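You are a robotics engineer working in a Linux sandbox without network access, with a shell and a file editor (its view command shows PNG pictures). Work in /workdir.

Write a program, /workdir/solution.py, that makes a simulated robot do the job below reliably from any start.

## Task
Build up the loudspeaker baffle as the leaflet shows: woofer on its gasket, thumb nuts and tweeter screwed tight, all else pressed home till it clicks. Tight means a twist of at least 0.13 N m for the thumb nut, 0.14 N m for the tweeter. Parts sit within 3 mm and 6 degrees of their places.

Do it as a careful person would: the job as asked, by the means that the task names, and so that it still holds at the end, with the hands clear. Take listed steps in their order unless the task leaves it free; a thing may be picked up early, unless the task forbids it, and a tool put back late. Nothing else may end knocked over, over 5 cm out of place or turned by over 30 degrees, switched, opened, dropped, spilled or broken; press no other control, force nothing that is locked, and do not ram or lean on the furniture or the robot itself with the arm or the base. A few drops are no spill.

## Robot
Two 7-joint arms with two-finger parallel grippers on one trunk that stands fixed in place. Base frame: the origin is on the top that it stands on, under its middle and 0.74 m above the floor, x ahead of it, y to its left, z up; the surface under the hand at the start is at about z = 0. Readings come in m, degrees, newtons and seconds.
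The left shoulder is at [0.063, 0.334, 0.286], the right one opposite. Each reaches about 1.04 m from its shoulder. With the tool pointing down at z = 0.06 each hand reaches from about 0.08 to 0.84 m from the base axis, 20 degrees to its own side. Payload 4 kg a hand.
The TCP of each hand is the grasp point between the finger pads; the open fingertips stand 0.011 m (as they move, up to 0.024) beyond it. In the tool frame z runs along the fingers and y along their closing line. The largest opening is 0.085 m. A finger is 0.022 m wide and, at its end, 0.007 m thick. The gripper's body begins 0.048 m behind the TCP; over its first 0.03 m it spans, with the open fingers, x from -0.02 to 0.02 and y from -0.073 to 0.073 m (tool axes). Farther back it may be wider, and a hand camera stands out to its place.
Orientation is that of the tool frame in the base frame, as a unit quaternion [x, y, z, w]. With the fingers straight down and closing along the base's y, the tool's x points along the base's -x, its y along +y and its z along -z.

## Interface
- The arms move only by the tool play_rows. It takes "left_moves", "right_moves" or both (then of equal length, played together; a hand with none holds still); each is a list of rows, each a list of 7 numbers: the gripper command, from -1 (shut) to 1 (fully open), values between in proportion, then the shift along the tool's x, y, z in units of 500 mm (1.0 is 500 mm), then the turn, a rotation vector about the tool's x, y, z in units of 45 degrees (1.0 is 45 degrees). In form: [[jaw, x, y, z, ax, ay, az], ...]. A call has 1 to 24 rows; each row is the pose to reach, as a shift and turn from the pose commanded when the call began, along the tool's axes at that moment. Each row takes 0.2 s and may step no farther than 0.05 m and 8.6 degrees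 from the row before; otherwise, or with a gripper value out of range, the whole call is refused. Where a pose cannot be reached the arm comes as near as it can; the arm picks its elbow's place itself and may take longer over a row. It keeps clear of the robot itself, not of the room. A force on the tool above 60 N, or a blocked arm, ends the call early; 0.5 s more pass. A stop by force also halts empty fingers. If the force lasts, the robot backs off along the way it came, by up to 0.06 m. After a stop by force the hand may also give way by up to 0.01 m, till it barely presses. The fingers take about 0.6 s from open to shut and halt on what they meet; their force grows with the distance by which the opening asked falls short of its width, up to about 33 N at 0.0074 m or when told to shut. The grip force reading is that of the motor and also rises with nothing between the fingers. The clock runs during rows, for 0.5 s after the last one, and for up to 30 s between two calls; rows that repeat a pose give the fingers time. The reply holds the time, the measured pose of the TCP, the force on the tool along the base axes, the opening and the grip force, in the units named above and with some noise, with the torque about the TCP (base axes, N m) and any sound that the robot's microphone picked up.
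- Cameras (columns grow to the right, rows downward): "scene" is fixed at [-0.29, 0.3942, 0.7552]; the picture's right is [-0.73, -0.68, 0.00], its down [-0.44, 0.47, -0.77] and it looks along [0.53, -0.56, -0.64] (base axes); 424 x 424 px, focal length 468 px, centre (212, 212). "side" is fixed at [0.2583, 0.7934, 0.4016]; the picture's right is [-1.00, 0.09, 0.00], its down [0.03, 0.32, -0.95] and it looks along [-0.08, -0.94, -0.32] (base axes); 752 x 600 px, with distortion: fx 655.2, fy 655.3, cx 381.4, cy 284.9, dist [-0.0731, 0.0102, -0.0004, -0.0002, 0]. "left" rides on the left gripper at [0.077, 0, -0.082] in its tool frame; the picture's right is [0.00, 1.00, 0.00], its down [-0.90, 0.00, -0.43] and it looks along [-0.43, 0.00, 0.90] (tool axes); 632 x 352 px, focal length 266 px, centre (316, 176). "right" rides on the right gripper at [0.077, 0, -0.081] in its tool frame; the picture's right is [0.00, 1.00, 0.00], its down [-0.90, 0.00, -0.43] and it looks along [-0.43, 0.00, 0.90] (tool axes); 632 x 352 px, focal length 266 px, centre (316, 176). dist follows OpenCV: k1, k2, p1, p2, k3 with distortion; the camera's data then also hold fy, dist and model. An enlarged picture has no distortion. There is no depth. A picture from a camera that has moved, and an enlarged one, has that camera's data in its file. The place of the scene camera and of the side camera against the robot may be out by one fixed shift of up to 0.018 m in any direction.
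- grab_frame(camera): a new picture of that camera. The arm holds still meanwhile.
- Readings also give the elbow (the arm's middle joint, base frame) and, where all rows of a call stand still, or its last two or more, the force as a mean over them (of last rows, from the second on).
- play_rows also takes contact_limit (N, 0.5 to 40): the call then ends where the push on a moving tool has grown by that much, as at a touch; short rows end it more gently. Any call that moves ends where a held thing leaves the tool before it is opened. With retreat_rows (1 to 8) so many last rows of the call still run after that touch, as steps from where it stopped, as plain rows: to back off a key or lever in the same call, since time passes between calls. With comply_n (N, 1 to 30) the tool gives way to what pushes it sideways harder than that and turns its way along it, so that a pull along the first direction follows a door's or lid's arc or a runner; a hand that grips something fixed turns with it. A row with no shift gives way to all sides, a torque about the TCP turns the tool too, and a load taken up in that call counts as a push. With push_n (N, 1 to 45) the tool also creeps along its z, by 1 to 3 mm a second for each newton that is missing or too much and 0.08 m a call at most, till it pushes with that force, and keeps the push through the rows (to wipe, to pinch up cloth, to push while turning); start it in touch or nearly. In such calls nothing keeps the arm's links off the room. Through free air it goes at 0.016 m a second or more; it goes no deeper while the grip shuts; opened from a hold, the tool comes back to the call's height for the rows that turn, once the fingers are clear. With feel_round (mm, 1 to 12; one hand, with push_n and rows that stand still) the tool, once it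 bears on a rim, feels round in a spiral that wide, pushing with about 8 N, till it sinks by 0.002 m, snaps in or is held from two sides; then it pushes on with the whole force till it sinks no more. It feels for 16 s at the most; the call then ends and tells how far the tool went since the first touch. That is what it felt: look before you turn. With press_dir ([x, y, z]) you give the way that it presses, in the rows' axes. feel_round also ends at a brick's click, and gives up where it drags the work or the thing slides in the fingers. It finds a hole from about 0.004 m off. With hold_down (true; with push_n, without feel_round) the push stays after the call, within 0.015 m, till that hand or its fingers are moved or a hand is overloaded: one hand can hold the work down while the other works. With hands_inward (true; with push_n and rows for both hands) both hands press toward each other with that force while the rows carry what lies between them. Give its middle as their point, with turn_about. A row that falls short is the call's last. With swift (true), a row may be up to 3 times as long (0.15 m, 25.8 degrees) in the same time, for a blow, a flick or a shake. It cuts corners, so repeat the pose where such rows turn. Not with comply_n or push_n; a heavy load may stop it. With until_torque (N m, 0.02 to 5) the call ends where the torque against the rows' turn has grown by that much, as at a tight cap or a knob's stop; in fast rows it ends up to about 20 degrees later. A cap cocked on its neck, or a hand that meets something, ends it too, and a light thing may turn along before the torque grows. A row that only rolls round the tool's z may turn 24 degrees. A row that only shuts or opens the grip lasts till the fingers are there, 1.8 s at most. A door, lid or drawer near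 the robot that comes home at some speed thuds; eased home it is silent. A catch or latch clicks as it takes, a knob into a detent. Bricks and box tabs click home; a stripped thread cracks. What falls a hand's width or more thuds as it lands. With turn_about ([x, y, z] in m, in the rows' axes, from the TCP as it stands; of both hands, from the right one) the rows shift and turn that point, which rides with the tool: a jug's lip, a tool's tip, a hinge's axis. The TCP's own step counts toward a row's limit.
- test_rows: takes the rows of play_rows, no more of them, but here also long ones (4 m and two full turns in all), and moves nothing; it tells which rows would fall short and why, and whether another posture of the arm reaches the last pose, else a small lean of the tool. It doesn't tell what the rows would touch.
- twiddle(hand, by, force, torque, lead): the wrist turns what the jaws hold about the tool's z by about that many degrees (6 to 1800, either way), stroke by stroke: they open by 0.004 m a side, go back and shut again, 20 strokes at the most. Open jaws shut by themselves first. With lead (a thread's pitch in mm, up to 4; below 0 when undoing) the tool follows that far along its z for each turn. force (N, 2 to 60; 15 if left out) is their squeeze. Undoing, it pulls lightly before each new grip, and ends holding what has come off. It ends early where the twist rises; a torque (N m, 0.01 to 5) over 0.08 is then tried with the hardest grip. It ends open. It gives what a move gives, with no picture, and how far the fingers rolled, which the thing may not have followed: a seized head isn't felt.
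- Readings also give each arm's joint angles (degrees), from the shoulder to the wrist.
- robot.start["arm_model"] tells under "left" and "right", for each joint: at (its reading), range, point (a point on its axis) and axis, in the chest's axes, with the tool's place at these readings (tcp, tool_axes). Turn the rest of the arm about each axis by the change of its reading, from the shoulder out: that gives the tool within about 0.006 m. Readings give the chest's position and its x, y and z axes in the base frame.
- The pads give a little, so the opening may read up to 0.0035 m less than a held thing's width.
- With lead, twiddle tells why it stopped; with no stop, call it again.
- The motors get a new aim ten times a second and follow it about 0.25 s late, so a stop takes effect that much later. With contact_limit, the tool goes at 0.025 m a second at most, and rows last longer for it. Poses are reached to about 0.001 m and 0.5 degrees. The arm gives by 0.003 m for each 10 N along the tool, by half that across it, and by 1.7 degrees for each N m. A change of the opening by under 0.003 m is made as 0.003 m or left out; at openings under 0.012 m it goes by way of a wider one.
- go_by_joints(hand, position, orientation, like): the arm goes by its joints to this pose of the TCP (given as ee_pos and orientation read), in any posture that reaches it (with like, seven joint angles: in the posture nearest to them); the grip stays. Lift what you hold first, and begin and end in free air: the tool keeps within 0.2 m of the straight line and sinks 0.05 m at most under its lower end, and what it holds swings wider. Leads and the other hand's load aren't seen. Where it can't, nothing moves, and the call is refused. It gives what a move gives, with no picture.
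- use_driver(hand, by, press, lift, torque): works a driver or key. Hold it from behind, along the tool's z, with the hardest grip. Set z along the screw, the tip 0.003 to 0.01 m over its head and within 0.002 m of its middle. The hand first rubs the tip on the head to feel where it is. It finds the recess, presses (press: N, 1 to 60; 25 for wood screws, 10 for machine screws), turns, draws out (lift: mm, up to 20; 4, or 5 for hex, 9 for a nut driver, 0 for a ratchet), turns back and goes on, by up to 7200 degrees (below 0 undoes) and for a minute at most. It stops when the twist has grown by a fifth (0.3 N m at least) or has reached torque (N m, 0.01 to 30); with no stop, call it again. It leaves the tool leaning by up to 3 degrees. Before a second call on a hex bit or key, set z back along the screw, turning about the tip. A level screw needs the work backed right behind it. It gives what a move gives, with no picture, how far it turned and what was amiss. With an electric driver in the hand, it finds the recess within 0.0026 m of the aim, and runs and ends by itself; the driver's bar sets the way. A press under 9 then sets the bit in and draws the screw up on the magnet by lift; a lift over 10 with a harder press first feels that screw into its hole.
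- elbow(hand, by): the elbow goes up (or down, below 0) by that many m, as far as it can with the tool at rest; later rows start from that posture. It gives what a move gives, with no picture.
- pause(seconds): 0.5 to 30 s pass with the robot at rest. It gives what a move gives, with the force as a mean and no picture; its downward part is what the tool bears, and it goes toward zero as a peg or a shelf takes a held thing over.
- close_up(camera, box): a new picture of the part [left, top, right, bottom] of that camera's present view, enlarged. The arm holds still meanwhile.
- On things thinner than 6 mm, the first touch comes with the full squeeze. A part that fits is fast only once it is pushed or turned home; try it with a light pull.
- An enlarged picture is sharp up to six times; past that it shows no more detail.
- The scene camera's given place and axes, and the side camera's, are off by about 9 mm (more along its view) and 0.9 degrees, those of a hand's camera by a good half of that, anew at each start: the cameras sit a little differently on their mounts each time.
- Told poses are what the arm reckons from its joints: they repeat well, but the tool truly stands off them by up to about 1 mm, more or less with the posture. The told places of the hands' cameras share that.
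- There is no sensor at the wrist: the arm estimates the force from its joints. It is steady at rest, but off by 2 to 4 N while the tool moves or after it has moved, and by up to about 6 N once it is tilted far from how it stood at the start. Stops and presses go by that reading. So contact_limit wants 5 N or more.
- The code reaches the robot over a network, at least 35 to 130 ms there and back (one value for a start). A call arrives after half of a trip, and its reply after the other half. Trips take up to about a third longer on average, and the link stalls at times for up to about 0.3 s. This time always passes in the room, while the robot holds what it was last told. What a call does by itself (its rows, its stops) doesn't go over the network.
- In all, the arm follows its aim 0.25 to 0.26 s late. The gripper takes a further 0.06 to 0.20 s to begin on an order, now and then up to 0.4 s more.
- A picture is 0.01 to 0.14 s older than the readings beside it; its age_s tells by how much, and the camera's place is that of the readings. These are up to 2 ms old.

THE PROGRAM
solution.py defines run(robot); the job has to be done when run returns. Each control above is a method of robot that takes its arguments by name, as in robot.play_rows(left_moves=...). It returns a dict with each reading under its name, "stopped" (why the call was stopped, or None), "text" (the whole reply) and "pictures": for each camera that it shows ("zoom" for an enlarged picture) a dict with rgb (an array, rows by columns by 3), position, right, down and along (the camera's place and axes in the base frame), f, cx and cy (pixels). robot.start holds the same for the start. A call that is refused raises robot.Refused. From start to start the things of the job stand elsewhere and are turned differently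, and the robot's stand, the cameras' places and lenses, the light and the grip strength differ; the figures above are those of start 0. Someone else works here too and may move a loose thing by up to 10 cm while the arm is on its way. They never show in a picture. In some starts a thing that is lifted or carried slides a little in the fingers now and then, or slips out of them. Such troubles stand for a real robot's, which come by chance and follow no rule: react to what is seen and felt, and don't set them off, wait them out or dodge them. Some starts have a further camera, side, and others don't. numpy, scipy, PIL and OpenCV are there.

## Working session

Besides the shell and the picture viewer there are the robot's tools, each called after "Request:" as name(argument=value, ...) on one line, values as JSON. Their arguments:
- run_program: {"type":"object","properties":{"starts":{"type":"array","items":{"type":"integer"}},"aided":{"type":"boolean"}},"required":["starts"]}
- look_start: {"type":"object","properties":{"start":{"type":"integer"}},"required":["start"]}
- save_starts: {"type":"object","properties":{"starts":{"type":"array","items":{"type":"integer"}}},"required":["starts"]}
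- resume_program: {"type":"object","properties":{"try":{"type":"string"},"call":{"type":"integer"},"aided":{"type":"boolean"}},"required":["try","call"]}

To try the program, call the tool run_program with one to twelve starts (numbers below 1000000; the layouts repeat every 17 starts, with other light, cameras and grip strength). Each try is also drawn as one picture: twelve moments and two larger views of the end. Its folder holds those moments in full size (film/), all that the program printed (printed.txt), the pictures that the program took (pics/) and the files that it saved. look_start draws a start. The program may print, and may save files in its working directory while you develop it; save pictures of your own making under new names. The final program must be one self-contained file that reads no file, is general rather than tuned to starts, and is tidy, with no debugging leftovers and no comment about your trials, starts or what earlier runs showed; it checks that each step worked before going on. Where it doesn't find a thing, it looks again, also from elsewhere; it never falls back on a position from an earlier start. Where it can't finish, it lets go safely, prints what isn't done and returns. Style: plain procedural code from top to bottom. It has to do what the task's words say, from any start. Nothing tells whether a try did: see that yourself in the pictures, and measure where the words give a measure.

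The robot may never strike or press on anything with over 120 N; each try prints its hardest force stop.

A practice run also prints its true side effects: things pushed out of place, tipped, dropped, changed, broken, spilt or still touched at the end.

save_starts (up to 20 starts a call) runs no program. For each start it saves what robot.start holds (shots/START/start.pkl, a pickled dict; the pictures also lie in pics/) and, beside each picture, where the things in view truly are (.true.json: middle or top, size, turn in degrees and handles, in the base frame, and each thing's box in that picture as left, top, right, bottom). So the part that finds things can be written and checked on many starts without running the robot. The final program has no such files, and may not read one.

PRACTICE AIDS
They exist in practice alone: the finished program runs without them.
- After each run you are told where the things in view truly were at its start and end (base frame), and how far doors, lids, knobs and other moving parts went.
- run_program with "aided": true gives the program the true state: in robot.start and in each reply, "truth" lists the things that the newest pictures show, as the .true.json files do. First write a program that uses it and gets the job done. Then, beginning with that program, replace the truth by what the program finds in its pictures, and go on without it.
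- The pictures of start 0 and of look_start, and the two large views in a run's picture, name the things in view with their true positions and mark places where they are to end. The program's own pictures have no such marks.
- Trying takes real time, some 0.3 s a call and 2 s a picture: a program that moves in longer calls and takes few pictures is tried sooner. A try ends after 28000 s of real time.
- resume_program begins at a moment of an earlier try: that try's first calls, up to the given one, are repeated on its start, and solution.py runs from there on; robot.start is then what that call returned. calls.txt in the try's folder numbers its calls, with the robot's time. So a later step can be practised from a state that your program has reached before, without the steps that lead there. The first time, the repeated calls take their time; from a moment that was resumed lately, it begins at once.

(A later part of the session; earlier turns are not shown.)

```bash
cd /workdir; cat src/80_work.py
```

```text
# ---------------------------------------------------------------- taking a part and setting it down

UNSEEN = "the part is nowhere to be seen"


def note_exit(job, hand, gap, away):
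    """Before the hand goes into a tight place, note how it gets out: the opening, the direction and the height."""
    job["exit"][hand] = gap, away, job["aim"][hand][2, 3]


def back_out(job, hand):
    _, away, height = job["exit"].pop(hand)
    goal = pose(away * max(height - job["aim"][hand][2, 3], 0) / away[2]) @ job["aim"][hand]
    stopped = straight(job, hand, goal, 0.02)["stopped"]
    require(not stopped or ("left the tool" in stopped and not job["load"]), "the hand was stopped as it drew back")
    if not near(tool_pose(job, hand), goal, 3 * MM, 2):
        settle(job, hand, goal)


def let_go(job, hand):
    set_jaws(job, hand, job["exit"][hand][0])
    job["load"] = None
    back_out(job, hand)


def holds(job, load):
    return -4.5 * MM < opening(job, load["hand"]) - load["width"] < 2 * MM


def forget(job, thing, place):
    """The thing is not where it was thought to be; it has to be looked for round that place."""
    job["things"] = all_but(job, [thing])
    job["hint"] = np.array([place[0], place[1], 0])


def workable(job, thing, plan):
    """Whether there are clear ways for a plan, and the arm says that it can go them."""
    hand, grip, kind = plan["hand"], plan["grip"], KINDS[thing["name"]]
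    grasp, end = plan["start"] @ grip, plan["end"] @ grip
    above, over = pose(plan["taking"][1]) @ grasp, raised(end, kind["entry"] + 10 * MM)
    there = way_to(job, hand, job["aim"][hand], above)
    onward = there and way_to(job, hand, above, over, dict(thing=thing, held=inverse(grip)), plan["width"])
    if not onward or not all(way_to(job, hand, T, parking(hand)) for T in (above, pose(plan["leaving"][1]) @ end)):
        return False
    park(job, other(hand))
    tools = sample(there, 10) + [grasp, above] + sample(onward, 10) + [end, pose(plan["leaving"][1]) @ end]
    return reachable(job, hand, tools)


def choose(job, name, goal, tried):
    """The loose part of that name that is easiest to bring to the goal, and the plan for it."""
    loose = [t for t in named(job, name) if not t["host"]]
    require(loose, UNSEEN)
    options = [(plan["cost"] + 4 * sum(near(plan["start"] @ plan["grip"], T, 0.03, 20) for T in tried)
                - 15 * t.get("fallen", False), t, plan) for t in loose for plan in plans_for(job, t, goal)]
    options.sort(key=lambda option: option[0])
    for _ in range(2):
        for _, thing, plan in options[:25]:
            if workable(job, thing, plan):
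                return thing, plan
        for hand in SHOULDERS:
            park(job, hand)
    forget(job, loose[-1], loose[-1]["pose"][:3, 3])
    require(False, "no way to take the " + name)


def take(job, thing, plan):
    """Pick the thing up; it is the job's load from then on."""
    hand, (gap, away) = plan["hand"], plan["taking"]
    thing["pose"] = plan["start"]
    job["jaw"][hand] = 1.0
    travel(job, hand, pose(away) @ thing["pose"] @ plan["grip"])
    if not locate(job, hand, thing):
        forget(job, thing, thing["pose"][:3, 3])
        require(False, "the part is not where it was")
    goal = thing["pose"] @ plan["grip"]
    note_exit(job, hand, gap, away)
    set_jaws(job, hand, gap)
    settle(job, hand, pose(0.8 * away) @ goal)
    straight(job, hand, goal, contact_limit=7)
    require(near(tool_pose(job, hand), goal, 3 * MM, 3), "the fingers met something")
    set_jaws(job, hand, 0)
    held = nudge(difference(tool_pose(job, hand), goal) * (1, 0, 1, 0, 1, 0)) @ inverse(plan["grip"])
    job["load"] = dict(plan, thing=thing, held=held, start=thing["pose"])
    require(holds(job, job["load"]), "the fingers did not get the part")
    back_out(job, hand)


def has_room(job, tool):
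    """Whether the hand with the load can stand so."""
    load = job["load"]
    room = clearance(obstacles(job, load["thing"]), tool[None], hand_balls(load["width"]))[0]
    return room > -3.5 * MM and np.isfinite(strain(load["hand"], tool[None])[0])


def look_at_load(job, hand, *places):
    """An enlarged picture of the load and of the places where it is to go."""
    load = job["load"]
    load["thing"]["pose"] = tool_pose(job, load["hand"]) @ load["held"]
    points = skin(body(KINDS[load["thing"]["name"]]))
    return close_up(job, hand, np.concatenate([apply(T, points) for T in (load["thing"]["pose"], *places)]), 28 * MM)


def set_down(job, end, ground, leaving):
    """Lay the load on the bench, in the given pose or as near to it as the grip allows."""
    load = job["load"]
    hand, (gap, away) = load["hand"], leaving
    travel(job, hand, pose(away) @ end @ load["grip"], load)
    note_exit(job, hand, gap, away)
    see_load(job, look_at_load(job, hand))
    goal = end @ inverse(load["held"])
    goal = goal if has_room(job, goal) else end @ load["grip"]
    straight(job, hand, pose(0.8 * away) @ goal)
    if not straight(job, hand, raised(goal, 6 * MM), contact_limit=6)["stopped"]:
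        straight(job, hand, raised(goal, -6 * MM), 1 * MM, contact_limit=5)
    load["thing"].update(pose=end, ground=ground)
    let_go(job, hand)


def recover(job):
    """After a broken-off attempt, get back to empty hands in free air."""
    load = job["load"]
    if load and holds(job, load):
        park(job, other(load["hand"]))
        if load["hand"] in job["exit"]:
            back_out(job, load["hand"])
        set_down(job, load["start"], load["thing"]["ground"], load["taking"])
    elif load:
        forget(job, load["thing"], tool_pose(job, load["hand"])[:3, 3])
        job["load"] = None
        job["exit"].setdefault(load["hand"], (opening(job, load["hand"]), Z, job["aim"][load["hand"]][2, 3] + BACK))
    for hand in list(job["exit"]):
        let_go(job, hand)


# ---------------------------------------------------------------- fitting a part

def line_up(job, host, place, watched):
    """Hold the load just over its place, by sight; the tool's pose with the part right home."""
    load = job["load"]
    hand, kind = load["hand"], KINDS[load["thing"]["name"]]
    goal = host["pose"] @ place @ inverse(load["held"])
    for _ in range(3):
        settle(job, hand, raised(goal, kind["entry"] + 5 * MM))
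        view = look_at_load(job, hand, host["pose"] @ place)
        require(watched or see_load(job, view), "the part is not seen in the fingers")
        job["baffle_lost"] = not see_host(job, view, host, place)
        require(not job["baffle_lost"], "its place is not seen")
        if watched:
            side = look_at_load(job, other(hand), host["pose"] @ place)
            require(see_load_from_side(job, side, host, place) or see_load(job, view), "the part is not seen in the fingers")
        before, goal = goal, host["pose"] @ place @ inverse(load["held"])
        require(has_room(job, goal), "the part has shifted too far in the fingers")
        if near(before, goal, 1.5 * MM, 1.5):
            break
    return goal


def lower(job, hand, goal, kind):
    """Lower the load gently; how far over the goal it comes to bear."""
    settle(job, hand, raised(goal, kind["entry"] + 1.5 * MM), 0.5 * MM)
    straight(job, hand, raised(goal, -1 * MM), (kind["entry"] + 3 * MM) / 18, contact_limit=5)
    return tool_pose(job, hand)[2, 3] - goal[2, 3]


def push_down(job, hand, goal, force, **options):
    """Push straight down with a force; how far over the goal the tool is then."""
    tool = job["aim"][hand]
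    play(job, hand, [tool] * 6, push_n=force, press_dir=(-tool[2, :3]).tolist(), **options)
    return tool_pose(job, hand)[2, 3] - goal[2, 3]


def feel_in(job, hand, goal, kind):
    """Lower the load till it sits in its place, feeling round for the way in; False if it does not."""
    enough = kind["seat"] + 2.5 * MM
    return (lower(job, hand, goal, kind) < enough or push_down(job, hand, goal, 9) < enough
            or push_down(job, hand, goal, 10, feel_round=3) < enough)


def plug_in(job, hand, goal, kind):
    """Push the load's legs into their holes till it clicks or goes no farther; False if they miss."""
    left = lower(job, hand, goal, kind)
    for force, highest in ((9, 10 * MM), (14, 9 * MM), (20, 6.3 * MM), (27, 5.5 * MM)):
        if left < highest and not job["clicked"]:
            left = push_down(job, hand, goal, force)
    return job["clicked"] or left < 3 * MM


def set_in(job, host, place, how):
    """Bring the load to its place and let go of it there."""
    load = job["load"]
    hand, thing = load["hand"], load["thing"]
    kind = KINDS[thing["name"]]
    place = place @ spin(Z, heading((inverse(host["pose"] @ place) @ load["end"])[:2, 0]))
    travel(job, hand, raised(load["end"], kind["entry"] + 10 * MM) @ inverse(load["held"]), load)
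    note_exit(job, hand, load["leaving"][0], Z)
    thing["pose"] = tool_pose(job, hand) @ load["held"]
    leaning = tool_pose(job, hand)[2, 2] > -np.cos(np.radians(20))
    watched = (leaning or how == "plug") and watch(job, host["pose"] @ place)
    for _ in range(5):
        if (plug_in if how == "plug" else feel_in)(job, hand, line_up(job, host, place, watched), kind):
            job["exit"][hand] = *load["leaving"], job["aim"][hand][2, 3] + load["leaving"][1][2]
            thing.update(pose=raised(host["pose"] @ place, kind["seat"]), host=host)
            return let_go(job, hand)
        straight(job, hand, raised(job["aim"][hand], 10 * MM), 4 * MM)
    require(False, "the part does not go in")


# ---------------------------------------------------------------- making a part fast

def stand_over(job, thing, tool, width, turn=15):
    """Bring a hand upright over the thing, in the given tool pose or turned from it in such steps; the hand."""
    tools = np.array([tool @ spin(Z, angle) for angle in range(0, 360, turn)])
    options = []
    for hand in SHOULDERS:
        costs, gaps, _ = ease(hand, tools, width, obstacles(job, thing))
        options += [(cost + np.dot(apart(job["aim"][hand], T), (3, 0.003)), hand, gap, raised(T, BACK))
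                    for cost, gap, T in zip(costs, gaps, tools) if np.isfinite(cost)]
    for _, hand, gap, above in sorted(options, key=lambda option: option[0])[:30]:
        way = way_to(job, hand, job["aim"][hand], above)
        if way:
            park(job, other(hand))
            if reachable(job, hand, sample(way, 20) + [raised(above, -BACK)]):
                job["jaw"][hand] = 1.0
                travel(job, hand, above)
                note_exit(job, hand, gap, Z)
                return hand
    require(False, "no way to get over the " + thing["name"])


def check_in_place(job, hand, thing, host, place):
    """How high the thing is seen to stand over its place; one that is not there counts as loose again."""
    offset = see_in_place(job, hand, thing, host, place)
    if offset is None or np.linalg.norm(offset[:2]) > 2.5 * MM:
        forget(job, thing, thing["pose"][:3, 3])
        require(False, "the part is not on its place")
    return offset[2]


def over_middle(job, hand, T, height):
    """The tool's pose, turned as it is now, upright and at a height over the origin of T."""
    return pose(apply(T, height * Z), axes(-Z, job["aim"][hand][:3, 0]))


def touch_top(job, hand, thing, home):
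    """Lay the fingertips on the part's top; how far over its home it stands."""
    kind = KINDS[thing["name"]]
    span = kind.get("span", 0)
    touch = over_middle(job, hand, home, kind["top"] + fingertip(span))
    straight(job, hand, raised(touch, 0.8 * BACK))
    set_jaws(job, hand, span)
    straight(job, hand, raised(touch, 12 * MM), contact_limit=7)
    for _ in range(2):
        straight(job, hand, raised(touch, -3 * MM), 1 * MM, contact_limit=5)
        left = tool_pose(job, hand)[2, 3] - touch[2, 3]
        if left < kind["seat"] / 2 + 1 * MM:
            break
    return left


def press_home(job, thing, host, place):
    """Press on the part's top with the fingertips till it clicks."""
    kind = KINDS[thing["name"]]
    span = kind.get("span", 0)
    hand = stand_over(job, thing, thing["pose"] @ shift(0, 0, kind["top"] + fingertip(span)) @ DOWN, span)
    check_in_place(job, hand, thing, host, place)
    left = touch_top(job, hand, thing, host["pose"] @ place)
    require(left < 6.5 * MM, "the part stands too high to be pressed")
    home = raised(tool_pose(job, hand), -left)
    for force in (18, 24, 30, 40):
        left = push_down(job, hand, home, force)
        if job["clicked"]:
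            break
    back_out(job, hand)
    thing["presses"] = thing.get("presses", 0) + 1
    require(job["clicked"] or (thing["presses"] > 1 and left < 1.5 * MM), "the part does not click home")


def twiddle(job, hand, by, pitch):
    """Turn a part along its thread; whether the twist rose to what is asked."""
    reply = command(job, "twiddle", hand=hand, by=by, force=15, torque=TWIST, lead=pitch if by > 0 else -pitch)
    job["aim"][hand] = tool_pose(job, hand)
    require(opening(job, hand) > 10 * MM, "the fingers did not get the part")
    return "twist" in (reply["stopped"] or "")


def nip_up(job, hand, degrees):
    """Give a part that has met its seat a last small turn with the hardest grip."""
    set_jaws(job, hand, 0)
    play(job, hand, [job["aim"][hand] @ spin(Z, a) for a in np.arange(4, degrees + 1, 4)])


def screw_tight(job, thing, host, place):
    """Turn the part down its thread till it is tight, and feel that it is down."""
    kind = KINDS[thing["name"]]
    width = kind["holds"][0]["width"]
    height = kind["floor"] + 2 * MM + fingertip(width)
    hand = stand_over(job, thing, thing["pose"] @ shift(0, 0, height) @ DOWN, width)
    check_in_place(job, hand, thing, host, place)
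    goal, gap = over_middle(job, hand, thing["pose"], height), job["exit"][hand][0]
    set_jaws(job, hand, gap)
    settle(job, hand, raised(goal, 0.8 * BACK))
    require(not straight(job, hand, goal, contact_limit=7)["stopped"], "the fingers met something")
    try:
        if thing.pop("jammed", False):
            twiddle(job, hand, -150, kind["pitch"])
            set_jaws(job, hand, gap)
        tight = any(twiddle(job, hand, 1800, kind["pitch"]) for _ in range(4))
        if tight:
            unwind(job, hand, goal)
            nip_up(job, hand, kind["nip"])
    finally:
        set_jaws(job, hand, gap)
        straight(job, hand, raised(job["aim"][hand], 0.8 * BACK))
        unwind(job, hand, goal)
    left = touch_top(job, hand, thing, host["pose"] @ place)
    back_out(job, hand)
    thing.update(pose=raised(host["pose"] @ place, max(left, 0)), jammed=left > 2.2 * MM)
    require(tight and not thing["jammed"], "the part is not tight on its seat")


def make_room(job):
    """Where the leaflet leaves a leaning hand too little room, draw the baffle a little nearer by its board."""
    baffle, board, leaflet = (named(job, name)[0] for name in ("baffle", "board", "leaflet"))
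    lacking = 150 * MM - (leaflet["pose"][0, 3] - board["pose"][0, 3])
    if lacking < 10 * MM or baffle.get("drawn"):
        return
    width, move = KINDS["board"]["holds"][0]["width"], shift(-min(lacking, 28 * MM), 0, 0)
    grip = shift(0, 0, 4 * MM + fingertip(width)) @ spin(Z, 90) @ DOWN
    hand = stand_over(job, board, board["pose"] @ grip, width, 180)
    follow_baffle(job, hand)
    goal = min((board["pose"] @ grip @ spin(Z, a) for a in (0, 180)), key=lambda T: apart(T, job["aim"][hand])[1])
    set_jaws(job, hand, job["exit"][hand][0])
    settle(job, hand, raised(goal, 0.8 * BACK))
    require(not straight(job, hand, goal, contact_limit=7)["stopped"], "the fingers met something")
    set_jaws(job, hand, 0)
    baffle["drawn"] = True
    straight(job, hand, move @ goal, 3 * MM, rest=2)
    put(job, baffle, move @ baffle["pose"])
    let_go(job, hand)
    set_jaws(job, hand, WIDEST)
    job["baffle_lost"] = not follow_baffle(job, hand)


def attempt_step(job, name, host, place, how, tried):
    """Do what is still to be done of a step."""
    if how == "plug":
        make_room(job)
    if job["baffle_lost"]:
        find_baffle(job)
        job["baffle_lost"] = False
    there = [t for t in named(job, name) if t["host"] and apart(t["pose"], host["pose"] @ place)[0] < 0.015]
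    if missing(job) and (job["hint"] is not None or not (there or [t for t in named(job, name) if not t["host"]])):
        hint, job["hint"] = job["hint"], None
        find_parts(job, hint)
    for _ in range(0 if there else 4):
        thing, plan = choose(job, name, host["pose"] @ place, tried)
        tried.append(plan["start"] @ plan["grip"])
        take(job, thing, plan)
        if plan["final"]:
            job["clicked"] = False
            set_in(job, host, place, how)
            there = [thing]
            break
        set_down(job, plan["end"], np.eye(4), plan["leaving"])
    require(there, "the part cannot be taken the right way")
    thing = there[0]
    if how == "screw":
        screw_tight(job, thing, host, place)
    elif how == "lay":
        hand = min(SHOULDERS, key=lambda h: apart(job["aim"][h], thing["pose"])[0])
        set_jaws(job, hand, WIDEST)
        require(check_in_place(job, hand, thing, host, place) < 2.5 * MM, "the part is not down on its seat")
    else:
        press_home(job, thing, host, place)
    thing["pose"] = raised(thing["pose"], (host["pose"] @ place)[2, 3] - thing["pose"][2, 3])


def do_step(job, name, host, place, how):
    """Try a step till it is done; None then, else what stood in the way."""
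    tried, troubles = [], []
    job["clicked"] = False
    while len(troubles) < 9 and troubles.count(UNSEEN) < 2:
        try:
            recover(job)
            return attempt_step(job, name, named(job, host)[0], place, how, tried)
        except (RuntimeError, job["robot"].Refused) as error:
            troubles.append(str(error))
    return troubles[-1]
```

```bash
cd /workdir; cat src/70_look.py src/75_find.py
```

```text
# ---------------------------------------------------------------- looking with the hands' cameras

MOUNT = pose((0.077, 0, -0.0817), axes((-0.4308, 0, 0.9025), Y))
OPEN_FINGERS = dict(solids=[], lines=[line((a[0], s * a[1], a[2]), (b[0], s * b[1], b[2])) for s in (-1, 1) for a, b in (
    ((-11, 42.9, -24), (-11, 42.9, 5)), ((-5, 42.9, 11), (6, 42.9, 11)), ((11, 49.6, -12), (11, 49.6, 5)),
    ((11, 44.5, -24), (11, 44.5, 3)), ((9.5, 44, 9.1), (9.5, 49.5, 9.1)), ((11, 44.5, -26.6), (11, 49.5, -26.6)))])


def picture(job, hand, frame=None):
    """A picture of the hand's camera, or of a part [left, top, right, bottom] of it."""
    if frame is None:
        shot = command(job, "grab_frame", camera=hand)["pictures"][hand]
    else:
        shot = command(job, "close_up", camera=hand, box=[int(v) for v in frame])["pictures"]["zoom"]
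    tool = tool_pose(job, hand)
    return dict(pose=tool @ job["mount"][hand], f=shot["f"], centre=np.array([shot["cx"], shot["cy"]]) - 0.5,
                rgb=np.asarray(shot["rgb"], np.float32), fields={},
                screens=[(pads(opening(job, hand)), tool), whole_hand(job, other(hand))])


def close_up(job, hand, points, margin):
    """A picture of the points and of a margin (m) round them."""
    camera = dict(job["lens"][hand], pose=tool_pose(job, hand) @ job["mount"][hand])
    pixels, size = project(camera, points), camera["size"]
    border = margin * camera["f"] / np.linalg.norm(points.mean(0) - camera["pose"][:3, 3])
    low, high = np.clip(pixels.min(0) - border, 0, size), np.clip(pixels.max(0) + border, 0, size)
    extent = size * max(((high - low) / size).max(), 0.2)
    corner = np.clip((low + high - extent) / 2, 0, size - extent)
    return picture(job, hand, [*corner, *(corner + extent)])


def calibrate(job, hand):
    """Find how the camera truly sits on the hand, from where it sees the open fingers."""
    job["mount"][hand] = MOUNT
    whole = picture(job, hand)
    job["lens"][hand] = dict(f=whole["f"], centre=whole["centre"], size=np.array(whole["rgb"].shape[1::-1]))
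    view = dict(picture(job, hand, (130, 190, 502, 352)), pose=MOUNT, screens=[])
    shifts = np.tile(np.eye(4), (21 * 21 * 31, 1, 1))
    shifts[:, :3, 3] = grid((12, 1.2), (12, 1.2), (18, 1.2)) * MM @ MOUNT[:3, :3].T
    scores = edge_scores(view, shifts, *visible_edges(view, OPEN_FINGERS, np.eye(4)), 1.6)
    fits = [refine(view, OPEN_FINGERS, shifts[k], MOUNT, [4 * MM] * 3 + [0.01] * 3) for k in np.argsort(-scores)[:12]]
    seen, share = max(fits, key=lambda fit: fit[1])
    job["mount"][hand] = inverse(seen) @ MOUNT
    return share > 0.7


def middle_of(kind, T):
    points = apply(T, skin(body(kind)))
    return (points.min(0) + points.max(0)) / 2


def in_front(job, thing):
    """What may hide the thing, as (solids, pose)."""
    return [(masses(KINDS[t["name"]]), t["pose"]) for t in job["things"] if t is not thing]


def search(view, kind, T, frame, reach, screens):
    """The pose at which the outline best follows the picture's edges, within reach along and about the frame's axes."""
    points, directions = visible_edges(view, kind, T, screens, 8)
    if len(points) < 12:
        return T
    world = apply(T, points)
    pixel = np.median(np.linalg.norm(world - view["pose"][:3, 3], axis=1)) / view["f"]
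    levers = np.array([1, 1, 1] + [np.percentile(np.linalg.norm(world - frame[:3, 3], axis=1), 80)] * 3)
    blur = np.clip((reach * levers).max() / pixel / 14, 1.0, 4.0)
    moves = grid(*zip(reach, np.maximum(1.5 * blur * pixel / levers, np.divide(reach, 12))))
    poses = np.tile(np.eye(4), (len(moves), 1, 1))
    poses[:, :3, :3], poses[:, :3, 3] = Rotation.from_rotvec(moves[:, 3:]).as_matrix(), moves[:, :3]
    poses = frame @ poses @ inverse(frame) @ T
    every = len(points) // 150 + 1
    return poses[edge_scores(view, poses, points[::every], directions[::every], blur).argmax()]


def match(view, kind, T, frame, likely, possible, screens=()):
    """Fit a part that is likely to be near T but may be farther off; its pose and the share of its edges seen."""
    close = refine(view, kind, T, frame, likely, screens)
    if close[1] > 0.8:
        return close
    found = search(view, kind, T, frame, np.array(possible), screens)
    far = refine(view, kind, found, found @ inverse(T) @ frame, np.maximum(likely, 0.3 * np.array(possible)), screens)
    return far if far[1] > close[1] + 0.06 else close


def match_lying(view, kind, T, middle, reach, twist, screens):
    """Fit a part that rests within reach (m) and twist (degrees, about the middle) of T."""
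    twist = 0 if spins_freely(kind, T) else np.radians(twist)
    return match(view, kind, T, pose(middle), [2 * MM, 2 * MM, 0.3 * MM, 0, 0, min(twist, 0.02)],
                 [reach, reach, 0, 0, 0, twist], screens)


def match_aslant(view, kind, T, screens, most):
    """Fit a part that lies near T but leans on something, by up to so many degrees more or less."""
    eye, middle, points = view["pose"][:3, 3], middle_of(kind, T), apply(T, skin(body(kind)))
    twist, fits = 0 if spins_freely(kind, T) else 0.1, []
    for tilt in np.radians(grid((most, 10), (most, 10), (0, 1))):
        move = pose(middle) @ nudge([0, 0, 0, *tilt]) @ pose(-middle)
        rise = points[:, 2].min() - apply(move, points)[:, 2].min()
        frame = pose(middle + (eye - middle) * rise / (eye - middle)[2])
        S = search(view, kind, frame @ pose(-middle) @ move @ T, frame, np.array([7 * MM, 7 * MM, 0, 0, 0, twist]), screens)
        for _ in range(2):
            S, share = refine(view, kind, S, frame, [2 * MM, 2 * MM, 3 * MM, 0.06, 0.06, 0.03], screens)
        fits.append((S, share))
    return max(fits, key=lambda fit: fit[1])


def put(job, thing, T):
    """Note where a thing is; all that is fitted to it goes along."""
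    for t in job["things"]:
        if t["host"] is thing:
            put(job, t, T @ inverse(thing["pose"]) @ t["pose"])
    thing["pose"] = T


def locate(job, hand, thing):
    """Measure where a loose thing lies, from close by; False if it is not where it was."""
    kind, T, screens = KINDS[thing["name"]], thing["pose"], in_front(job, thing)
    view = close_up(job, hand, apply(T, skin(body(kind))), 15 * MM)
    if thing["ground"][2, 2] > 0.9999:
        S, share = match_lying(view, kind, T, middle_of(kind, T), 9 * MM, 15, screens)
        S = raised(S, T[2, 3] - S[2, 3])
    else:
        S, share = match_aslant(view, kind, T, screens, 10)
    if share > kind.get("sure", 0.48):
        thing.update(pose=S, ground=S @ inverse(T) @ thing["ground"])
    return share > kind.get("sure", 0.48)


def follow_baffle(job, hand):
    """The baffle is loose on the bench: see where it is now."""
    baffle = named(job, "baffle")[0]
    T, share = match_lying(picture(job, hand), KINDS["baffle"], baffle["pose"], tool_pose(job, hand)[:3, 3],
                           8 * MM, 10, in_front(job, baffle))
    if share > 0.4:
        put(job, baffle, raised(T, -T[2, 3]))
    return share > 0.4


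def see_load(job, view, likely=(1 * MM, 0.5 * MM, 1 * MM, 0.005, 0.03, 0.005)):
    """Measure how the load sits in the fingers; False if it is not seen there."""
    load = job["load"]
    tool = tool_pose(job, load["hand"])
    pinch = tool @ shift(0, 0, fingertip(opening(job, load["hand"])) - 8 * MM)
    kind = KINDS[load["thing"]["name"]]
    T, share = match(view, kind, tool @ load["held"], pinch, likely, [9 * MM, 0, 9 * MM, 0, 0.3, 0],
                     in_front(job, load["thing"]))
    if share > kind.get("sure", 0.48):
        load["thing"]["pose"], load["held"] = T, inverse(tool) @ T
    return share > kind.get("sure", 0.48)


def match_host(job, view, host, place, likely):
    """Fit the thing that takes a part, with all that is printed on it: roughly first, then closely."""
    kind, T = KINDS[host["name"]], host["pose"]
    for reach, twist in ((7 * MM, 0.08), (1.8 * MM, 0)):
        T, share = match(view, dict(kind, lines=kind.get("printed", [])), T, pose((T @ place)[:3, 3]),
                         likely, [reach, reach, 0, 0, 0, twist], in_front(job, host))
    return T, share


def see_host(job, view, host, place):
    """Measure where the thing is that takes a part; False if it is not where it was."""
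    T, share = match_host(job, view, host, place, [1.5 * MM, 1.5 * MM, 0.7 * MM, 0, 0, 0.005])
    if share > 0.35:
        root = host["host"] or host
        put(job, root, T @ inverse(host["pose"]) @ root["pose"])
    return share > 0.35


def see_load_from_side(job, view, host, place):
    """Measure the load in a picture of the other hand, whose camera is first placed by what it sees of the host."""
    T, share = match_host(job, view, host, place, [3 * MM, 3 * MM, 3 * MM, 0.004, 0.004, 0.01])
    view["pose"] = host["pose"] @ inverse(T) @ view["pose"]
    return share > 0.35 and see_load(job, view, (1.5 * MM, 0, 1.5 * MM, 0, 0.05, 0))


def side_views(job, hand, marks):
    """Tool poses from which the hand's camera sees marks by the other hand's fingers from the side, the best first."""
    spot, worker = marks.mean(0), whole_hand(job, other(hand))
    samples = grid((180, 15), (8, 8), (90, 30), (15, 15), (0.03, 0.03)) + (0, 36, 0, 15, 0.22)
    bearing, rise, roll, lean = np.radians(samples[:, :4].T)
    rays = (about(Z, bearing) * about(Y, -rise)).apply(X)
    tools = np.tile(np.eye(4), (len(samples), 1, 1))
    tools[:, :3, :3] = (about(Z, bearing) * about(Y, lean) * about(Z, roll)).as_matrix() @ DOWN[:3, :3]
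    eyes = spot + rays * samples[:, 4:]
    tools[:, :3, 3] = eyes - tools[:, :3, :3] @ MOUNT[:3, 3]
    seen = np.einsum("ni,nij->nj", -rays, tools[:, :3, :3] @ MOUNT[:3, :3])
    sideways = np.abs(rays @ worker[1][:3, 1])
    costs = strain(hand, tools) + 8 * np.abs(sideways - 0.7) + 10 * samples[:, 4] + 0.3 * np.abs(roll) + lean
    costs -= 3 * rays[:, 1] * SHOULDERS[hand][1]
    good = np.flatnonzero((np.abs(seen[:, :2]) < (0.9, 0.45) * seen[:, 2:]).all(1) & (sideways > 0.4) & np.isfinite(costs))
    bodies = obstacles(job) + [worker, (worker[0], raised(worker[1], 35 * MM))]
    good = good[clearance(bodies, tools[good], hand_balls(WIDEST)) > 15 * MM]
    screens = in_front(job, job["load"]["thing"]) + [worker]
    for k in good:
        covered = [hidden(solids, apply(inverse(T), marks), apply(inverse(T), eyes[k]))
                   for solids, T in screens + [(pads(WIDEST), tools[k])]]
        costs[k] += 8 * np.any(covered, axis=0).mean()
    return tools[good[np.argsort(costs[good])]]


def watch(job, place):
    """Bring the free hand to where it sees the load's underside and its place from the side; False if it cannot."""
    hand, kind = other(job["load"]["hand"]), KINDS[job["load"]["thing"]["name"]]
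    points = skin(body(kind), 4 * MM)
    points = points[points[:, 2] < 3 * MM]
    marks = apply(raised(place, kind["entry"] + 4 * MM), points)
    for tool in side_views(job, hand, marks)[:40:2]:
        way = way_to(job, hand, job["aim"][hand], tool, beside=whole_hand(job, other(hand)))
        if way and reachable(job, hand, way):
            job["jaw"][hand] = 1.0
            travel(job, hand, tool)
            return True
    return False


def see_in_place(job, hand, thing, host, place):
    """Measure a part that has been set on its place: its offset from there, or None if it is not seen there."""
    kind = KINDS[thing["name"]]
    follow_baffle(job, hand)
    view = close_up(job, hand, apply(thing["pose"], skin(body(kind))), 30 * MM)
    see_host(job, view, host, place)
    T, share = match(view, kind, thing["pose"], pose(thing["pose"][:3, 3]), [0.4 * MM, 0.4 * MM, 3 * MM, 0.01, 0.01, 0],
                     [0, 0, 6 * MM, 0, 0, 0], in_front(job, thing))
    return apply(inverse(host["pose"] @ place), T[:3, 3]) if share > kind.get("sure", 0.48) else None

# ---------------------------------------------------------------- finding things

TILE = (105, 0, 527, 235)
GROUNDS = ["mat", "baffle", "gasket", "woofer", "board"]  # what a fallen part may lie on
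BY_SIZE = ["woofer", "gasket", "board", "tweeter", "tube", "large coil", "small coil", "bass capacitor",
           "treble capacitor", "resistor", "nut"]


def uncovered(view, bodies):
    """Which pixels show none of these bodies."""
    mask = np.ones(view["rgb"].shape[:2], np.uint8)
    for solids, T in [*bodies, *view["screens"]]:
        for solid in solids:
            points = np.maximum(apply(T, skin([solid], max(solid[2].max() / 5, 2 * MM))), (-9, -9, 0))
            points = points[(points - view["pose"][:3, 3]) @ view["pose"][:3, 2] > 0.02]
            if len(points):
                cv2.fillConvexPoly(mask, cv2.convexHull(np.rint(project(view, points)).astype(np.int32)), 0)
    return cv2.erode(mask, np.ones((5, 5)))


def mat_colour(view, mat, mask):
    """The mat's colour in this picture."""
    pixels = project(view, apply(mat, grid((0.15, 0.01), (0.34, 0.01), (0, 1))))
    columns, rows = np.rint(pixels[in_picture(view, pixels)]).astype(int).T
    colours = view["rgb"][rows, columns][mask[rows, columns] > 0]
    return np.median(colours, axis=0) if len(colours) > 20 else np.median(view["rgb"], axis=(0, 1))


def tinted(view, reference, tint):
    """Which pixels have a part's colour, given as ranges of brightness, redness and blueness against the mat's."""
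    red, green, blue = np.log((cv2.GaussianBlur(view["rgb"], (0, 0), 1) + 1) / (reference + 1)).transpose(2, 0, 1)
    shades = np.dstack([green, red - green, blue - green])
    return ((shades > np.array(tint)[:, 0]) & (shades < np.array(tint)[:, 1])).all(2).astype(np.float32)


def level_map(view, mask, colour, z, pixel):
    """A picture's edges and colour marks within the mask, redrawn as a map of the level z, and each cell's place."""
    rows, columns = view["rgb"].shape[:2]
    eye = view["pose"][:3, 3]
    corners = np.clip(on_level(view, [(0, 0), (columns, 0), (0, rows), (columns, rows)], z), eye - 0.55, eye + 0.55)
    x, y = np.meshgrid(*(np.arange(corners[:, k].min(), corners[:, k].max(), pixel) for k in (0, 1)))
    places = np.dstack([x, y, np.full(x.shape, z)])
    pixels = project(view, places).astype(np.float32)
    soft = cv2.GaussianBlur(np.dstack([view["rgb"], colour]), (0, 0), 0.4 * pixel * view["f"] / (eye[2] - z))
    chart = cv2.remap(soft, pixels, None, cv2.INTER_LINEAR, borderMode=cv2.BORDER_REPLICATE)
    layers = np.dstack([edge_field(dict(rgb=chart[..., :3], fields={}), 1.2), chart[..., 3]])
    return (layers * cv2.remap(mask, pixels, None, cv2.INTER_NEAREST)[..., None]).astype(np.float32), places


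def pattern(kind, T, points, directions, pixel, half):
    """What a level map shows of a part at T: its edges, and its colour inside the rim but not outside."""
    out = np.zeros((2 * half + 1, 2 * half + 1, 3), np.float32)
    cells = np.rint(apply(T, points) / pixel).astype(int) + half
    dx, dy, _ = (directions @ T[:3, :3].T).T
    np.add.at(out, (cells[:, 1], cells[:, 0]), np.column_stack([dy * dy - dx * dx, -2 * dx * dy, 0 * dx]) / len(cells))
    foot = np.zeros(out.shape[:2], np.uint8)
    for solid in body(kind):
        corners = np.rint(apply(T, skin([solid], solid[2].max() / 2))[:, :2] / pixel).astype(np.int32) + half
        cv2.fillConvexPoly(foot, cv2.convexHull(corners), 1)
    inside, outside = foot - cv2.erode(foot, np.ones((11, 11))), cv2.dilate(foot, np.ones((9, 9))) - foot
    out[..., 2] = 2 * inside / inside.sum() - outside / outside.sum()
    return out


def likely_poses(view, mask, colour, kind, T):
    """The poses, lying as at T, that best suit the picture's edges and colours, each with its score; the best first."""
    spread = apply(T, skin(body(kind)))[:, :2]
    radius = np.linalg.norm(spread, axis=1).max()
    pixel = max(radius / 30, 1 * MM)
    points, directions = outline(kind, apply(inverse(T), 2 * Z), 1.5 * pixel)
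    heights = apply(T, points)[:, 2]
    level = np.percentile(heights, 65)
    keep = (np.abs(heights - level) < 3 * pixel + 2 * MM) & (np.abs(directions @ T[2, :3]) < 0.5)
    layers, places = level_map(view, mask, colour, level, pixel)
    half = int(radius / pixel) + 6
    padded = np.pad(layers, ((half, half), (half, half), (0, 0)))
    best, best_yaw = np.full(layers.shape[:2], -1.0), np.zeros(layers.shape[:2])
    for yaw in yaws(kind, T, 180 / half):
        shape = pattern(kind, spin(Z, yaw) @ T, points[keep], directions[keep], pixel, half)
        score = cv2.matchTemplate(padded, shape, cv2.TM_CCORR)
        best_yaw[score > best], best = yaw, np.maximum(score, best)
    peaks = np.argwhere((best >= cv2.dilate(best, np.ones((half, half)))) & (best > 1))
    found = [(best[r, c], pose(places[r, c] * (1, 1, 0)) @ spin(Z, best_yaw[r, c]) @ T) for r, c in peaks]
    return sorted(found, key=lambda f: -f[0])


def look_alikes(kind, T):
    """The poses that a part at T is easily mistaken for, T among them."""
    middle = apply(T, body(kind)[0][1])
    reverse = pose(middle) @ spin(Z, 180) @ pose(-middle) @ T
    return [T] if spins_freely(kind, T) or (kind["turn"] <= 180 and T[2, 2] > 0.99) else [T, reverse]


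def best_match(view, kind, T, reach, twist, screens):
    fits = [match_lying(view, kind, S, middle_of(kind, S), reach, twist, screens) for S in look_alikes(kind, T)]
    return max(fits, key=lambda fit: fit[1])


def is_over(solid, T, point, margin=0):
    """Whether the point lies over or under a solid's bounds."""
    return (np.abs(apply(inverse(T), point) - solid[1])[:2] < solid[2][:2] + margin).all()


def top_of(solid, T):
    return apply(T, solid[1] + solid[2])[2]


def size_of(kind):
    return np.ptp(skin(body(kind)), axis=0).max()


def on_bench(job, point):
    x, y, _ = apply(inverse(named(job, "mat")[0]["pose"]), point)
    return x < 0.34 and -0.47 < y < 0.46 and point[0] > -0.05


def grounds(job, name, fallen):
    """The things on which a loose part of that name may lie."""
    return [t for t in job["things"] if (fallen and t["name"] in GROUNDS and t["name"] != name)
            or (t["name"], name) == ("stand", "gasket")]


def all_but(job, things):
    return [t for t in job["things"] if not any(t is u for u in things)]


def guesses(job, view, name, fallen):
    """Where a loose part may lie in this picture, as (share of its outline seen, pose); the best first."""
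    kind, mat, beneath = KINDS[name], named(job, "mat")[0], grounds(job, name, fallen)
    others = [(KINDS[t["name"]], t["pose"]) for t in all_but(job, beneath)]
    mask = uncovered(view, [(body(k), T) for k, T in others] + [(FURNITURE, mat["pose"])])
    colour = tinted(view, view["mat"], kind["tint"])
    tops = [(KINDS[t["name"]]["solids"][0], t["pose"]) for t in beneath if t["name"] in ("mat", "baffle", "board")]
    levels = [(0, None)] + [(top_of(*top), top) for top in tops] + [(8 * MM, None)] * (name == "gasket")
    found = []
    for level, top in levels:
        for rest in kind["rests"] + (kind.get("falls", []) if fallen else []):
            found += [(score, T) for score, T in likely_poses(view, mask, colour, kind, raised(resting(kind, rest), level))
                      if on_bench(job, T[:3, 3]) and (not top or is_over(*top, middle_of(kind, T)))]
    fits = []
    for score, T in sorted(found, key=lambda f: -f[0])[:12 if fallen else 6]:
        S, share = best_match(view, kind, T, min(0.2 * size_of(kind), 16 * MM), 8, [(masses(k), T) for k, T in others])
        fits.append((share + 0.3 * score, share, raised(S, T[2, 3] - S[2, 3])))
    return [fit[1:] for fit in sorted(fits, key=lambda fit: -fit[0])]


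def missing(job):
    """The names of the parts that are not all known, the large ones first."""
    return [name for name in BY_SIZE if len(named(job, name)) < sum(step[0] == name for step in STEPS)]


def look_for(job, hand, name, view):
    """Note a part that the picture shows lying as usual, if an enlarged picture confirms it; False if there is none."""
    kind, screens = KINDS[name], in_front(job, None)
    for T in [T for share, T in guesses(job, view, name, False)[:3] if share > 0.45]:
        zoom = close_up(job, hand, apply(T, skin(body(kind))), 15 * MM)
        S, share = best_match(zoom, kind, T, 6 * MM, 8, screens)
        if share > 0.55:
            job["things"].append(dict(name=name, pose=raised(S, T[2, 3] - S[2, 3]), ground=np.eye(4), host=None))
            if name == "gasket" and not named(job, "stand"):
                S, _ = best_match(zoom, KINDS["stand"], pose(S[:3, 3] * (1, 1, 0)), 5 * MM, 45, screens)
                job["things"].append(dict(name="stand", pose=S, host=None))
            return True
    return False


def levels_near(job, name, point):
    """The heights on which a fallen part may have come to lie round a point, its own places among them."""
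    kind, levels = KINDS[name], [0]
    reach = size_of(kind) / 2 + 5 * MM
    for t in grounds(job, name, True):
        levels += [top_of(solid, t["pose"]) for solid in KINDS[t["name"]]["solids"]
                   if is_over(solid, t["pose"], point, reach)]
    for part, host, place, _ in STEPS:
        for seat in [t["pose"] @ place for t in named(job, host) if part == name]:
            levels += [seat[2, 3] + kind["seat"]] * int(np.linalg.norm((seat[:3, 3] - point)[:2]) < reach)
    return [z for k, z in enumerate(levels) if z < point[2] + 30 * MM and all(abs(z - y) > 2 * MM for y in levels[:k])]


def examine(job, name, view, spot, turn):
    """Look from close by at a spot that the picture shows, and try all ways in which a fallen part may lie there.

    Returns the share of its outline seen, its pose and the plane that it lies on.
    """
    kind = KINDS[name]
    size, fits = size_of(kind), []
    hand = go_over(job, spot, spot[2] + size + 70 * MM, turn)
    if not hand:
        return 0, None, None
    zoom = close_up(job, hand, spot[None], 0.6 * size + 15 * MM)
    screens = [(masses(KINDS[t["name"]]), t["pose"]) for t in all_but(job, grounds(job, name, True))]
    for level in levels_near(job, name, spot):
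        for rank, rest in enumerate(kind["rests"] + kind.get("falls", [])):
            T = raised(resting(kind, rest), level)
            middle = on_level(view, project(view, spot), middle_of(kind, T)[2])
            for yaw in yaws(kind, T, 30):
                S = pose(middle * (1, 1, 0)) @ spin(Z, yaw) @ T
                S, share = match_lying(zoom, kind, S, middle, 0.1 * size + 5 * MM, 16, screens)
                fits.append((share - 0.01 * rank, raised(S, T[2, 3] - S[2, 3]), shift(0, 0, level)))
    fits.sort(key=lambda fit: -fit[0])
    for _, T, ground in fits[:3] if 0.2 < fits[0][0] < 0.8 else ():
        for S in look_alikes(kind, T):
            aslant, share = match_aslant(zoom, kind, S, screens, 30)
            fits.append((share - 0.08, aslant, aslant @ inverse(S) @ ground))
    return max(fits, key=lambda fit: fit[0])


def look_for_fallen(job, name, view, turn, examined):
    """Note a part that the picture shows lying in any way, if a look from close by confirms it; False if there is none."""
    for share, T in guesses(job, view, name, True)[:6]:
        spot = middle_of(KINDS[name], T)
        if share > 0.25 and not any(np.linalg.norm((spot - p)[:2]) < 12 * MM for p in examined):
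            examined.append(spot)
            share, T, ground = examine(job, name, view, spot, turn)
            if share > 0.58:
                job["things"].append(dict(name=name, pose=T, ground=ground, host=None, fallen=True))
                return True
    return False


def forget_moved(job, view, hint):
    """Forget the loose parts round the hint that the picture does not show where they were."""
    for thing in [t for t in job["things"] if t["name"] in BY_SIZE and not t["host"]]:
        kind, T = KINDS[thing["name"]], thing["pose"]
        middle = middle_of(kind, T)
        if np.linalg.norm((middle - hint)[:2]) < 0.15 and in_picture(view, project(view, middle), 20):
            if match_lying(view, kind, T, middle, 3 * MM, 3, in_front(job, thing))[1] < 0.45:
                job["things"] = all_but(job, [thing])


def go_over(job, point, height, turn):
    """Bring a camera over a point of the bench; the hand that carries it."""
    tools = np.array([shift(point[0], point[1], height + up) @ spin(Z, turn + extra) @ shift(0.02, 0, 0) @ DOWN
                      for up in (0, 0.07) for extra in (0, 60, -60, 120, -120)])
    tools = tools[clearance(obstacles(job), tools, hand_balls(WIDEST)) > ROOM]
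    options = [(3 * k + strain(hand, tool[None])[0] + np.linalg.norm(point - SHOULDERS[hand]), hand, k)
               for k, tool in enumerate(tools) for hand in SHOULDERS]
    for cost, hand, k in sorted(options):
        way = np.isfinite(cost) and way_to(job, hand, job["aim"][hand], tools[k])
        if way:
            park(job, other(hand))
            if reachable(job, hand, way):
                job["jaw"][hand] = 1.0
                travel(job, hand, tools[k])
                return hand
    return None


def find_baffle(job):
    """Find the baffle, wherever it lies, and the mat under it."""
    kind = KINDS["baffle"]
    for point in ((0.44, -0.16, 0), (0.44, 0.1, 0), (0.4, -0.4, 0), (0.3, -0.16, 0)):
        hand = go_over(job, np.array(point), 0.33, 0)
        if not hand:
            continue
        view = picture(job, hand)
        screens = [(masses(KINDS[t["name"]]), t["pose"]) for t in job["things"] if t["name"] == "leaflet"]
        rough = likely_poses(view, uncovered(view, []), tinted(view, np.median(view["rgb"], axis=(0, 1)), kind["tint"]), kind, np.eye(4))
        T, share = max([best_match(view, kind, T, 10 * MM, 5, screens) for _, T in rough[:4]] + [(None, 0)], key=lambda f: f[1])
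        if share < 0.6:
            continue
        if named(job, "baffle"):
            return put(job, named(job, "baffle")[0], raised(T, -T[2, 3]))
        mat, share = match_lying(view, KINDS["mat"], pose(T[:3, 3] * (1, 1, 0)), T[:3, 3], 0.11, 6, [(masses(kind), T)])
        if share > 0.55:
            job["things"] += [dict(name=name, pose=raised(S, -S[2, 3]), host=None) for name, S in (("baffle", T), ("mat", mat))]
            return
    require(False, "the baffle and its mat are not to be seen")


def find_leaflet(job):
    """The leaflet stands behind the mat, in the way of the hands."""
    mat = named(job, "mat")[0]["pose"]
    likely = mat @ at(174, 4, 0) @ KINDS["leaflet"]["rests"][0]
    for point in ((0.17, -0.2, 0), (0.17, -0.05, 0), (0.12, 0.1, 0)):
        hand = go_over(job, apply(mat, point), 0.33, 0)
        if hand:
            T, share = match_lying(picture(job, hand, TILE), KINDS["leaflet"], likely, likely[:3, 3], 0.05, 5, [])
            if share > 0.55:
                return job["things"].append(dict(name="leaflet", pose=T, host=None))
    require(False, "the leaflet is not to be seen")


def find_parts(job, hint=None):
    """Look for all parts that are not known: round the hint first, then all over the bench, from several sides."""
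    mat = named(job, "mat")[0]["pose"]
    lookouts = [] if hint is None else [(hint, 0.33, 0), (hint, 0.22, 90), (hint, 0.22, -90)]
    lookouts += [(apply(mat, (x, y, 0)), 0.33, 0) for x, y in ((0.17, -0.2), (-0.12, -0.2), (-0.12, 0.18), (0.17, 0.18))]
    lookouts += [(apply(mat, (x, y, 0)), 0.26, turn) for y, turn in ((-0.3, -90), (0, 0), (0.25, 90)) for x in (0.1, -0.16)]
    examined = {}
    for number, (point, height, turn) in enumerate(lookouts):
        hand = missing(job) and go_over(job, point, height, turn)
        if not hand:
            continue
        view = picture(job, hand, TILE)
        view["mat"] = mat_colour(view, mat, uncovered(view, obstacles(job)))
        if hint is not None and number == 0:
            forget_moved(job, view, hint)
        for name in missing(job):
            spots = examined.setdefault((name, turn), [])
            while name in missing(job) and (look_for(job, hand, name, view) if hint is None and number < 4
                                            else look_for_fallen(job, name, view, turn, spots)):
                pass
```

```bash
cd /workdir; cat tools/dr.py tools/lg.py; cat src/96_drop.py; ls runs | tail -30
```

```text
import sys,re,glob
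for s in sys.argv[2:]:
    L=open(f'/workdir/runs/{sys.argv[1]}_start{s}/log.txt').read().split('=== STEP ')[1:]
    print('##',s)
    for part in L:
        ls=part.split('\n');ev=[l for l in ls if l.startswith(('EXAMINE','TROUBLE','FAILED','MOVED','FLIP','Traceback','TILTS')) and 'dropped' not in l]
        ex=[l for l in ev if l.startswith('EXAMINE')]
        odd=len(ev)>1 or any((m:=re.search(r'(0\.\d\d|1\.00) \[.*\] t(\d+) s\d+ true \[(.*)\] t(\d+)',l)) is None or float(m[1])<0.65 or max(map(abs,eval(m[3])))>8 or abs(int(m[2])-int(m[4]))>6 for l in ex)
        if odd:
            t='; '.join(ev);t=re.sub(r'EXAMINE | \d+s(?=;|$)|TROUBLE ','',t).replace(', ',',').replace('the fingers did not get the part','MISS').replace('capacitor','c').replace('the part ','')
            print(ls[0][:9],':',t[:int(__import__('os').environ.get('W',330))])
import sys,re,glob
run=sys.argv[1];steps=[int(x) for x in sys.argv[2].split(',')] if len(sys.argv)>2 and sys.argv[2]!='all' else None;thr=float(sys.argv[3]) if len(sys.argv)>3 else 0.0
cur=-1;out=[]
for l in open((glob.glob(f'/workdir/runs/{run}/log.txt') or glob.glob(f'/workdir/runs/{run}*/log.txt'))[0]):
    l=re.sub(r'( \| )?stops so far: \d+, the hardest at \d+ N( \| )?','',l).rstrip()
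    if l.endswith(tuple('0123456789]')) and re.match(r'\d+ ',l): l+=' '
    if l.startswith('=== STEP'): cur=int(l.split()[2]);out.append('\n'+l[4:]+':') if steps is None or cur in steps else 0;continue
    if (steps is not None and cur not in steps) or (steps is None and cur<0): continue
    m=re.match(r'\s+fit (.*?) (\d\.\d\d) moved',l)
    if m:
        if float(m[2])<thr: out.append('fit %s %s;'%(m[1][:6],m[2]))
        continue
    if l.startswith('LEFT'): out.append('→'+re.sub(r'\s+',' ',l[l.index('['):]).replace('[ ','[')+';');continue
    if re.match(r'\d+ (close_up|grab_frame)',l) or 'every row is in reach' in l: continue
    m=re.match(r"(\d+) (\w+) (\w) (\d*) (\{.*\})? ?t=[\d.]+ p=(\[.*?\]) F=(\[.*?\]) w=([\d.]+)( j=\[.*?\])? ?(.*)",l)
    if m:
        tail=m[10];o=m[5] or ''
        if not tail and (not o or o=="{'contact_limit': 7}") and m[2]=='rows': continue
        tail=re.sub(r'stopped in row .* hand\): the force on the tool changed by as much as was asked.*got','CONTACT',tail)
        tail=tail.replace('the left tool ','').replace('the right tool ','').replace('went since the first touch','went').replace('; the commanded pose is now the measured','').replace('the twist at the wrist rose to the torque asked for','TIGHT')
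        tail=re.sub(r'stopped in row \d+ \(\w+ hand\): ','',tail)
        o=re.sub(r"'press_dir': \[.*?\]|[{}']|by.*lead",'',o).replace('contact_limit: ','cl').replace('push_n: ','P').replace('feel_round: ','feel').replace(', ','')
        if m[2]=='twiddle': out.append('tw'+re.sub(r'fingers rolled: |\.0 | strokes: |stopped: ','',tail)+';');continue
        if m[2]=='rows' and tail in ('','CONTACT'): continue
        tail=tail.replace('heard: ','')
        out.append('%s%s %s%s %s;'%(m[1],m[3],'' if m[2]=='rows' else m[2],o,tail[:200]))
    else: out.append(l[:260]+';')
print(' '.join(out))
RNG = None; DROPPED = set()
_travel = travel
def travel(job, hand, goal, load=None):
    global RNG
    if RNG is None: RNG = np.random.default_rng(int(np.asarray(job["robot"].start["pictures"]["scene"]["rgb"]).sum()) % 100000)
    if not load or DBG.get("step") in DROPPED or DBG.get("step") not in DROPS: return _travel(job, hand, goal, load)
    DROPPED.add(DBG["step"])
    tools = way_to(job, hand, job["aim"][hand], goal, load, opening(job, hand), whole_hand(job, other(hand)))
    require(tools and reachable(job, hand, tools), "no way leads there")
    k = int(RNG.integers(0, max(len(tools) - 2, 1)))
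    first = max(k - 8, 0)
    if first: play(job, hand, tools[:first])
    up = RNG.uniform(0, 0.03); some = tools[first:k + 3]; some = [raised(T, up * min((n + 1) / 3, 1)) for n, T in enumerate(some)]
    some = [U for a, b in zip([job["aim"][hand]] + some, some) for U in ([b] if apart(a, b)[0] < 0.045 else [a @ nudge(difference(a, b) / 2), b])]; k = first + len(some) - 3
    rows = rows_from(job, hand, some)
    for r in rows[hand + "_moves"][k - first:]: r[0] = min(2 * (load["width"] + 8 * MM) / WIDEST - 1, 1)
    command(job, "play_rows", **rows); job["aim"][hand] = tool_pose(job, hand)
    job["jaw"][hand] = rows[hand + "_moves"][-1][0]; play(job, hand, [job["aim"][hand]] * 2)
    note("DROP", load["thing"]["name"], k, len(tools), (some[-3][:3, 3] * 1000).round().tolist())
    require(False, "dropped")
_checkpoint = checkpoint
def checkpoint(job, k): DBG["step"] = k; _checkpoint(job, k)
_screw = screw_tight
def screw_tight(job, thing, host, place):
    if DBG["step"] in FLIPS: _screw(job, thing, host, place)
_choose = choose; FLIPPED = set()
def choose(job, name, goal, tried):
    if DBG["step"] in FLIPS and DBG["step"] not in FLIPPED:
        FLIPPED.add(DBG["step"]); t = [t for t in named(job, name) if not t["host"]][0]; KINDS[name]["stops"] = [ON_SIDE]
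        t["pose"] = t["pose"] @ shift(0, 0, KINDS[name]["top"]) @ UPSIDE_DOWN; t["fallen"] = True; note("FLIP", name)
    return _choose(job, name, goal, tried)
FLIPS = {5, 12}
DROPS = set(range(15)) - FLIPS
def run(robot):
    job = new_job(robot)
    first = 0
    if RESUME:
        first, DBG["calls"], state = pickle.loads(base64.b64decode(RESUME)); job.update(pickle.loads(state))
        for h in SHOULDERS:
            if h not in job["lens"]: w = picture(job, h); job["lens"][h] = dict(f=w["f"], centre=w["centre"], size=np.array(w["rgb"].shape[1::-1]))
    else:
        get_ready(job)
        if missing(job): print("missing", missing(job))
    for k, step in enumerate(STEPS):
        if k < first or (ONLY and k not in ONLY): continue
        checkpoint(job, k); note("=== STEP", k, step[0])
        try: trouble = do_step(job, *step)
        except Exception: note(traceback.format_exc()); print("crash", k); break
        if trouble:
            note("FAILED", trouble); print("failed", k, trouble)
            if STOP: break
            try: recover(job)
            except (RuntimeError, robot.Refused): break
    checkpoint(job, 99)
    note("TILTS", [(x["name"][-8:], x["tilt"]) for x in DBG.get("truth") or [] if x.get("tilt", 0) > 3])
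018_start26
019_start26
020_start26
021_start20
021_start21
021_start25
022_start0
022_start1
022_start10
022_start11
022_start2
022_start3
022_start4
022_start5
022_start6
022_start7
022_start8
022_start9
023_start0
023_start10
023_start12
023_start13
023_start14
023_start16
023_start2
023_start4
023_start5
023_start6
023_start8
023_start9
```

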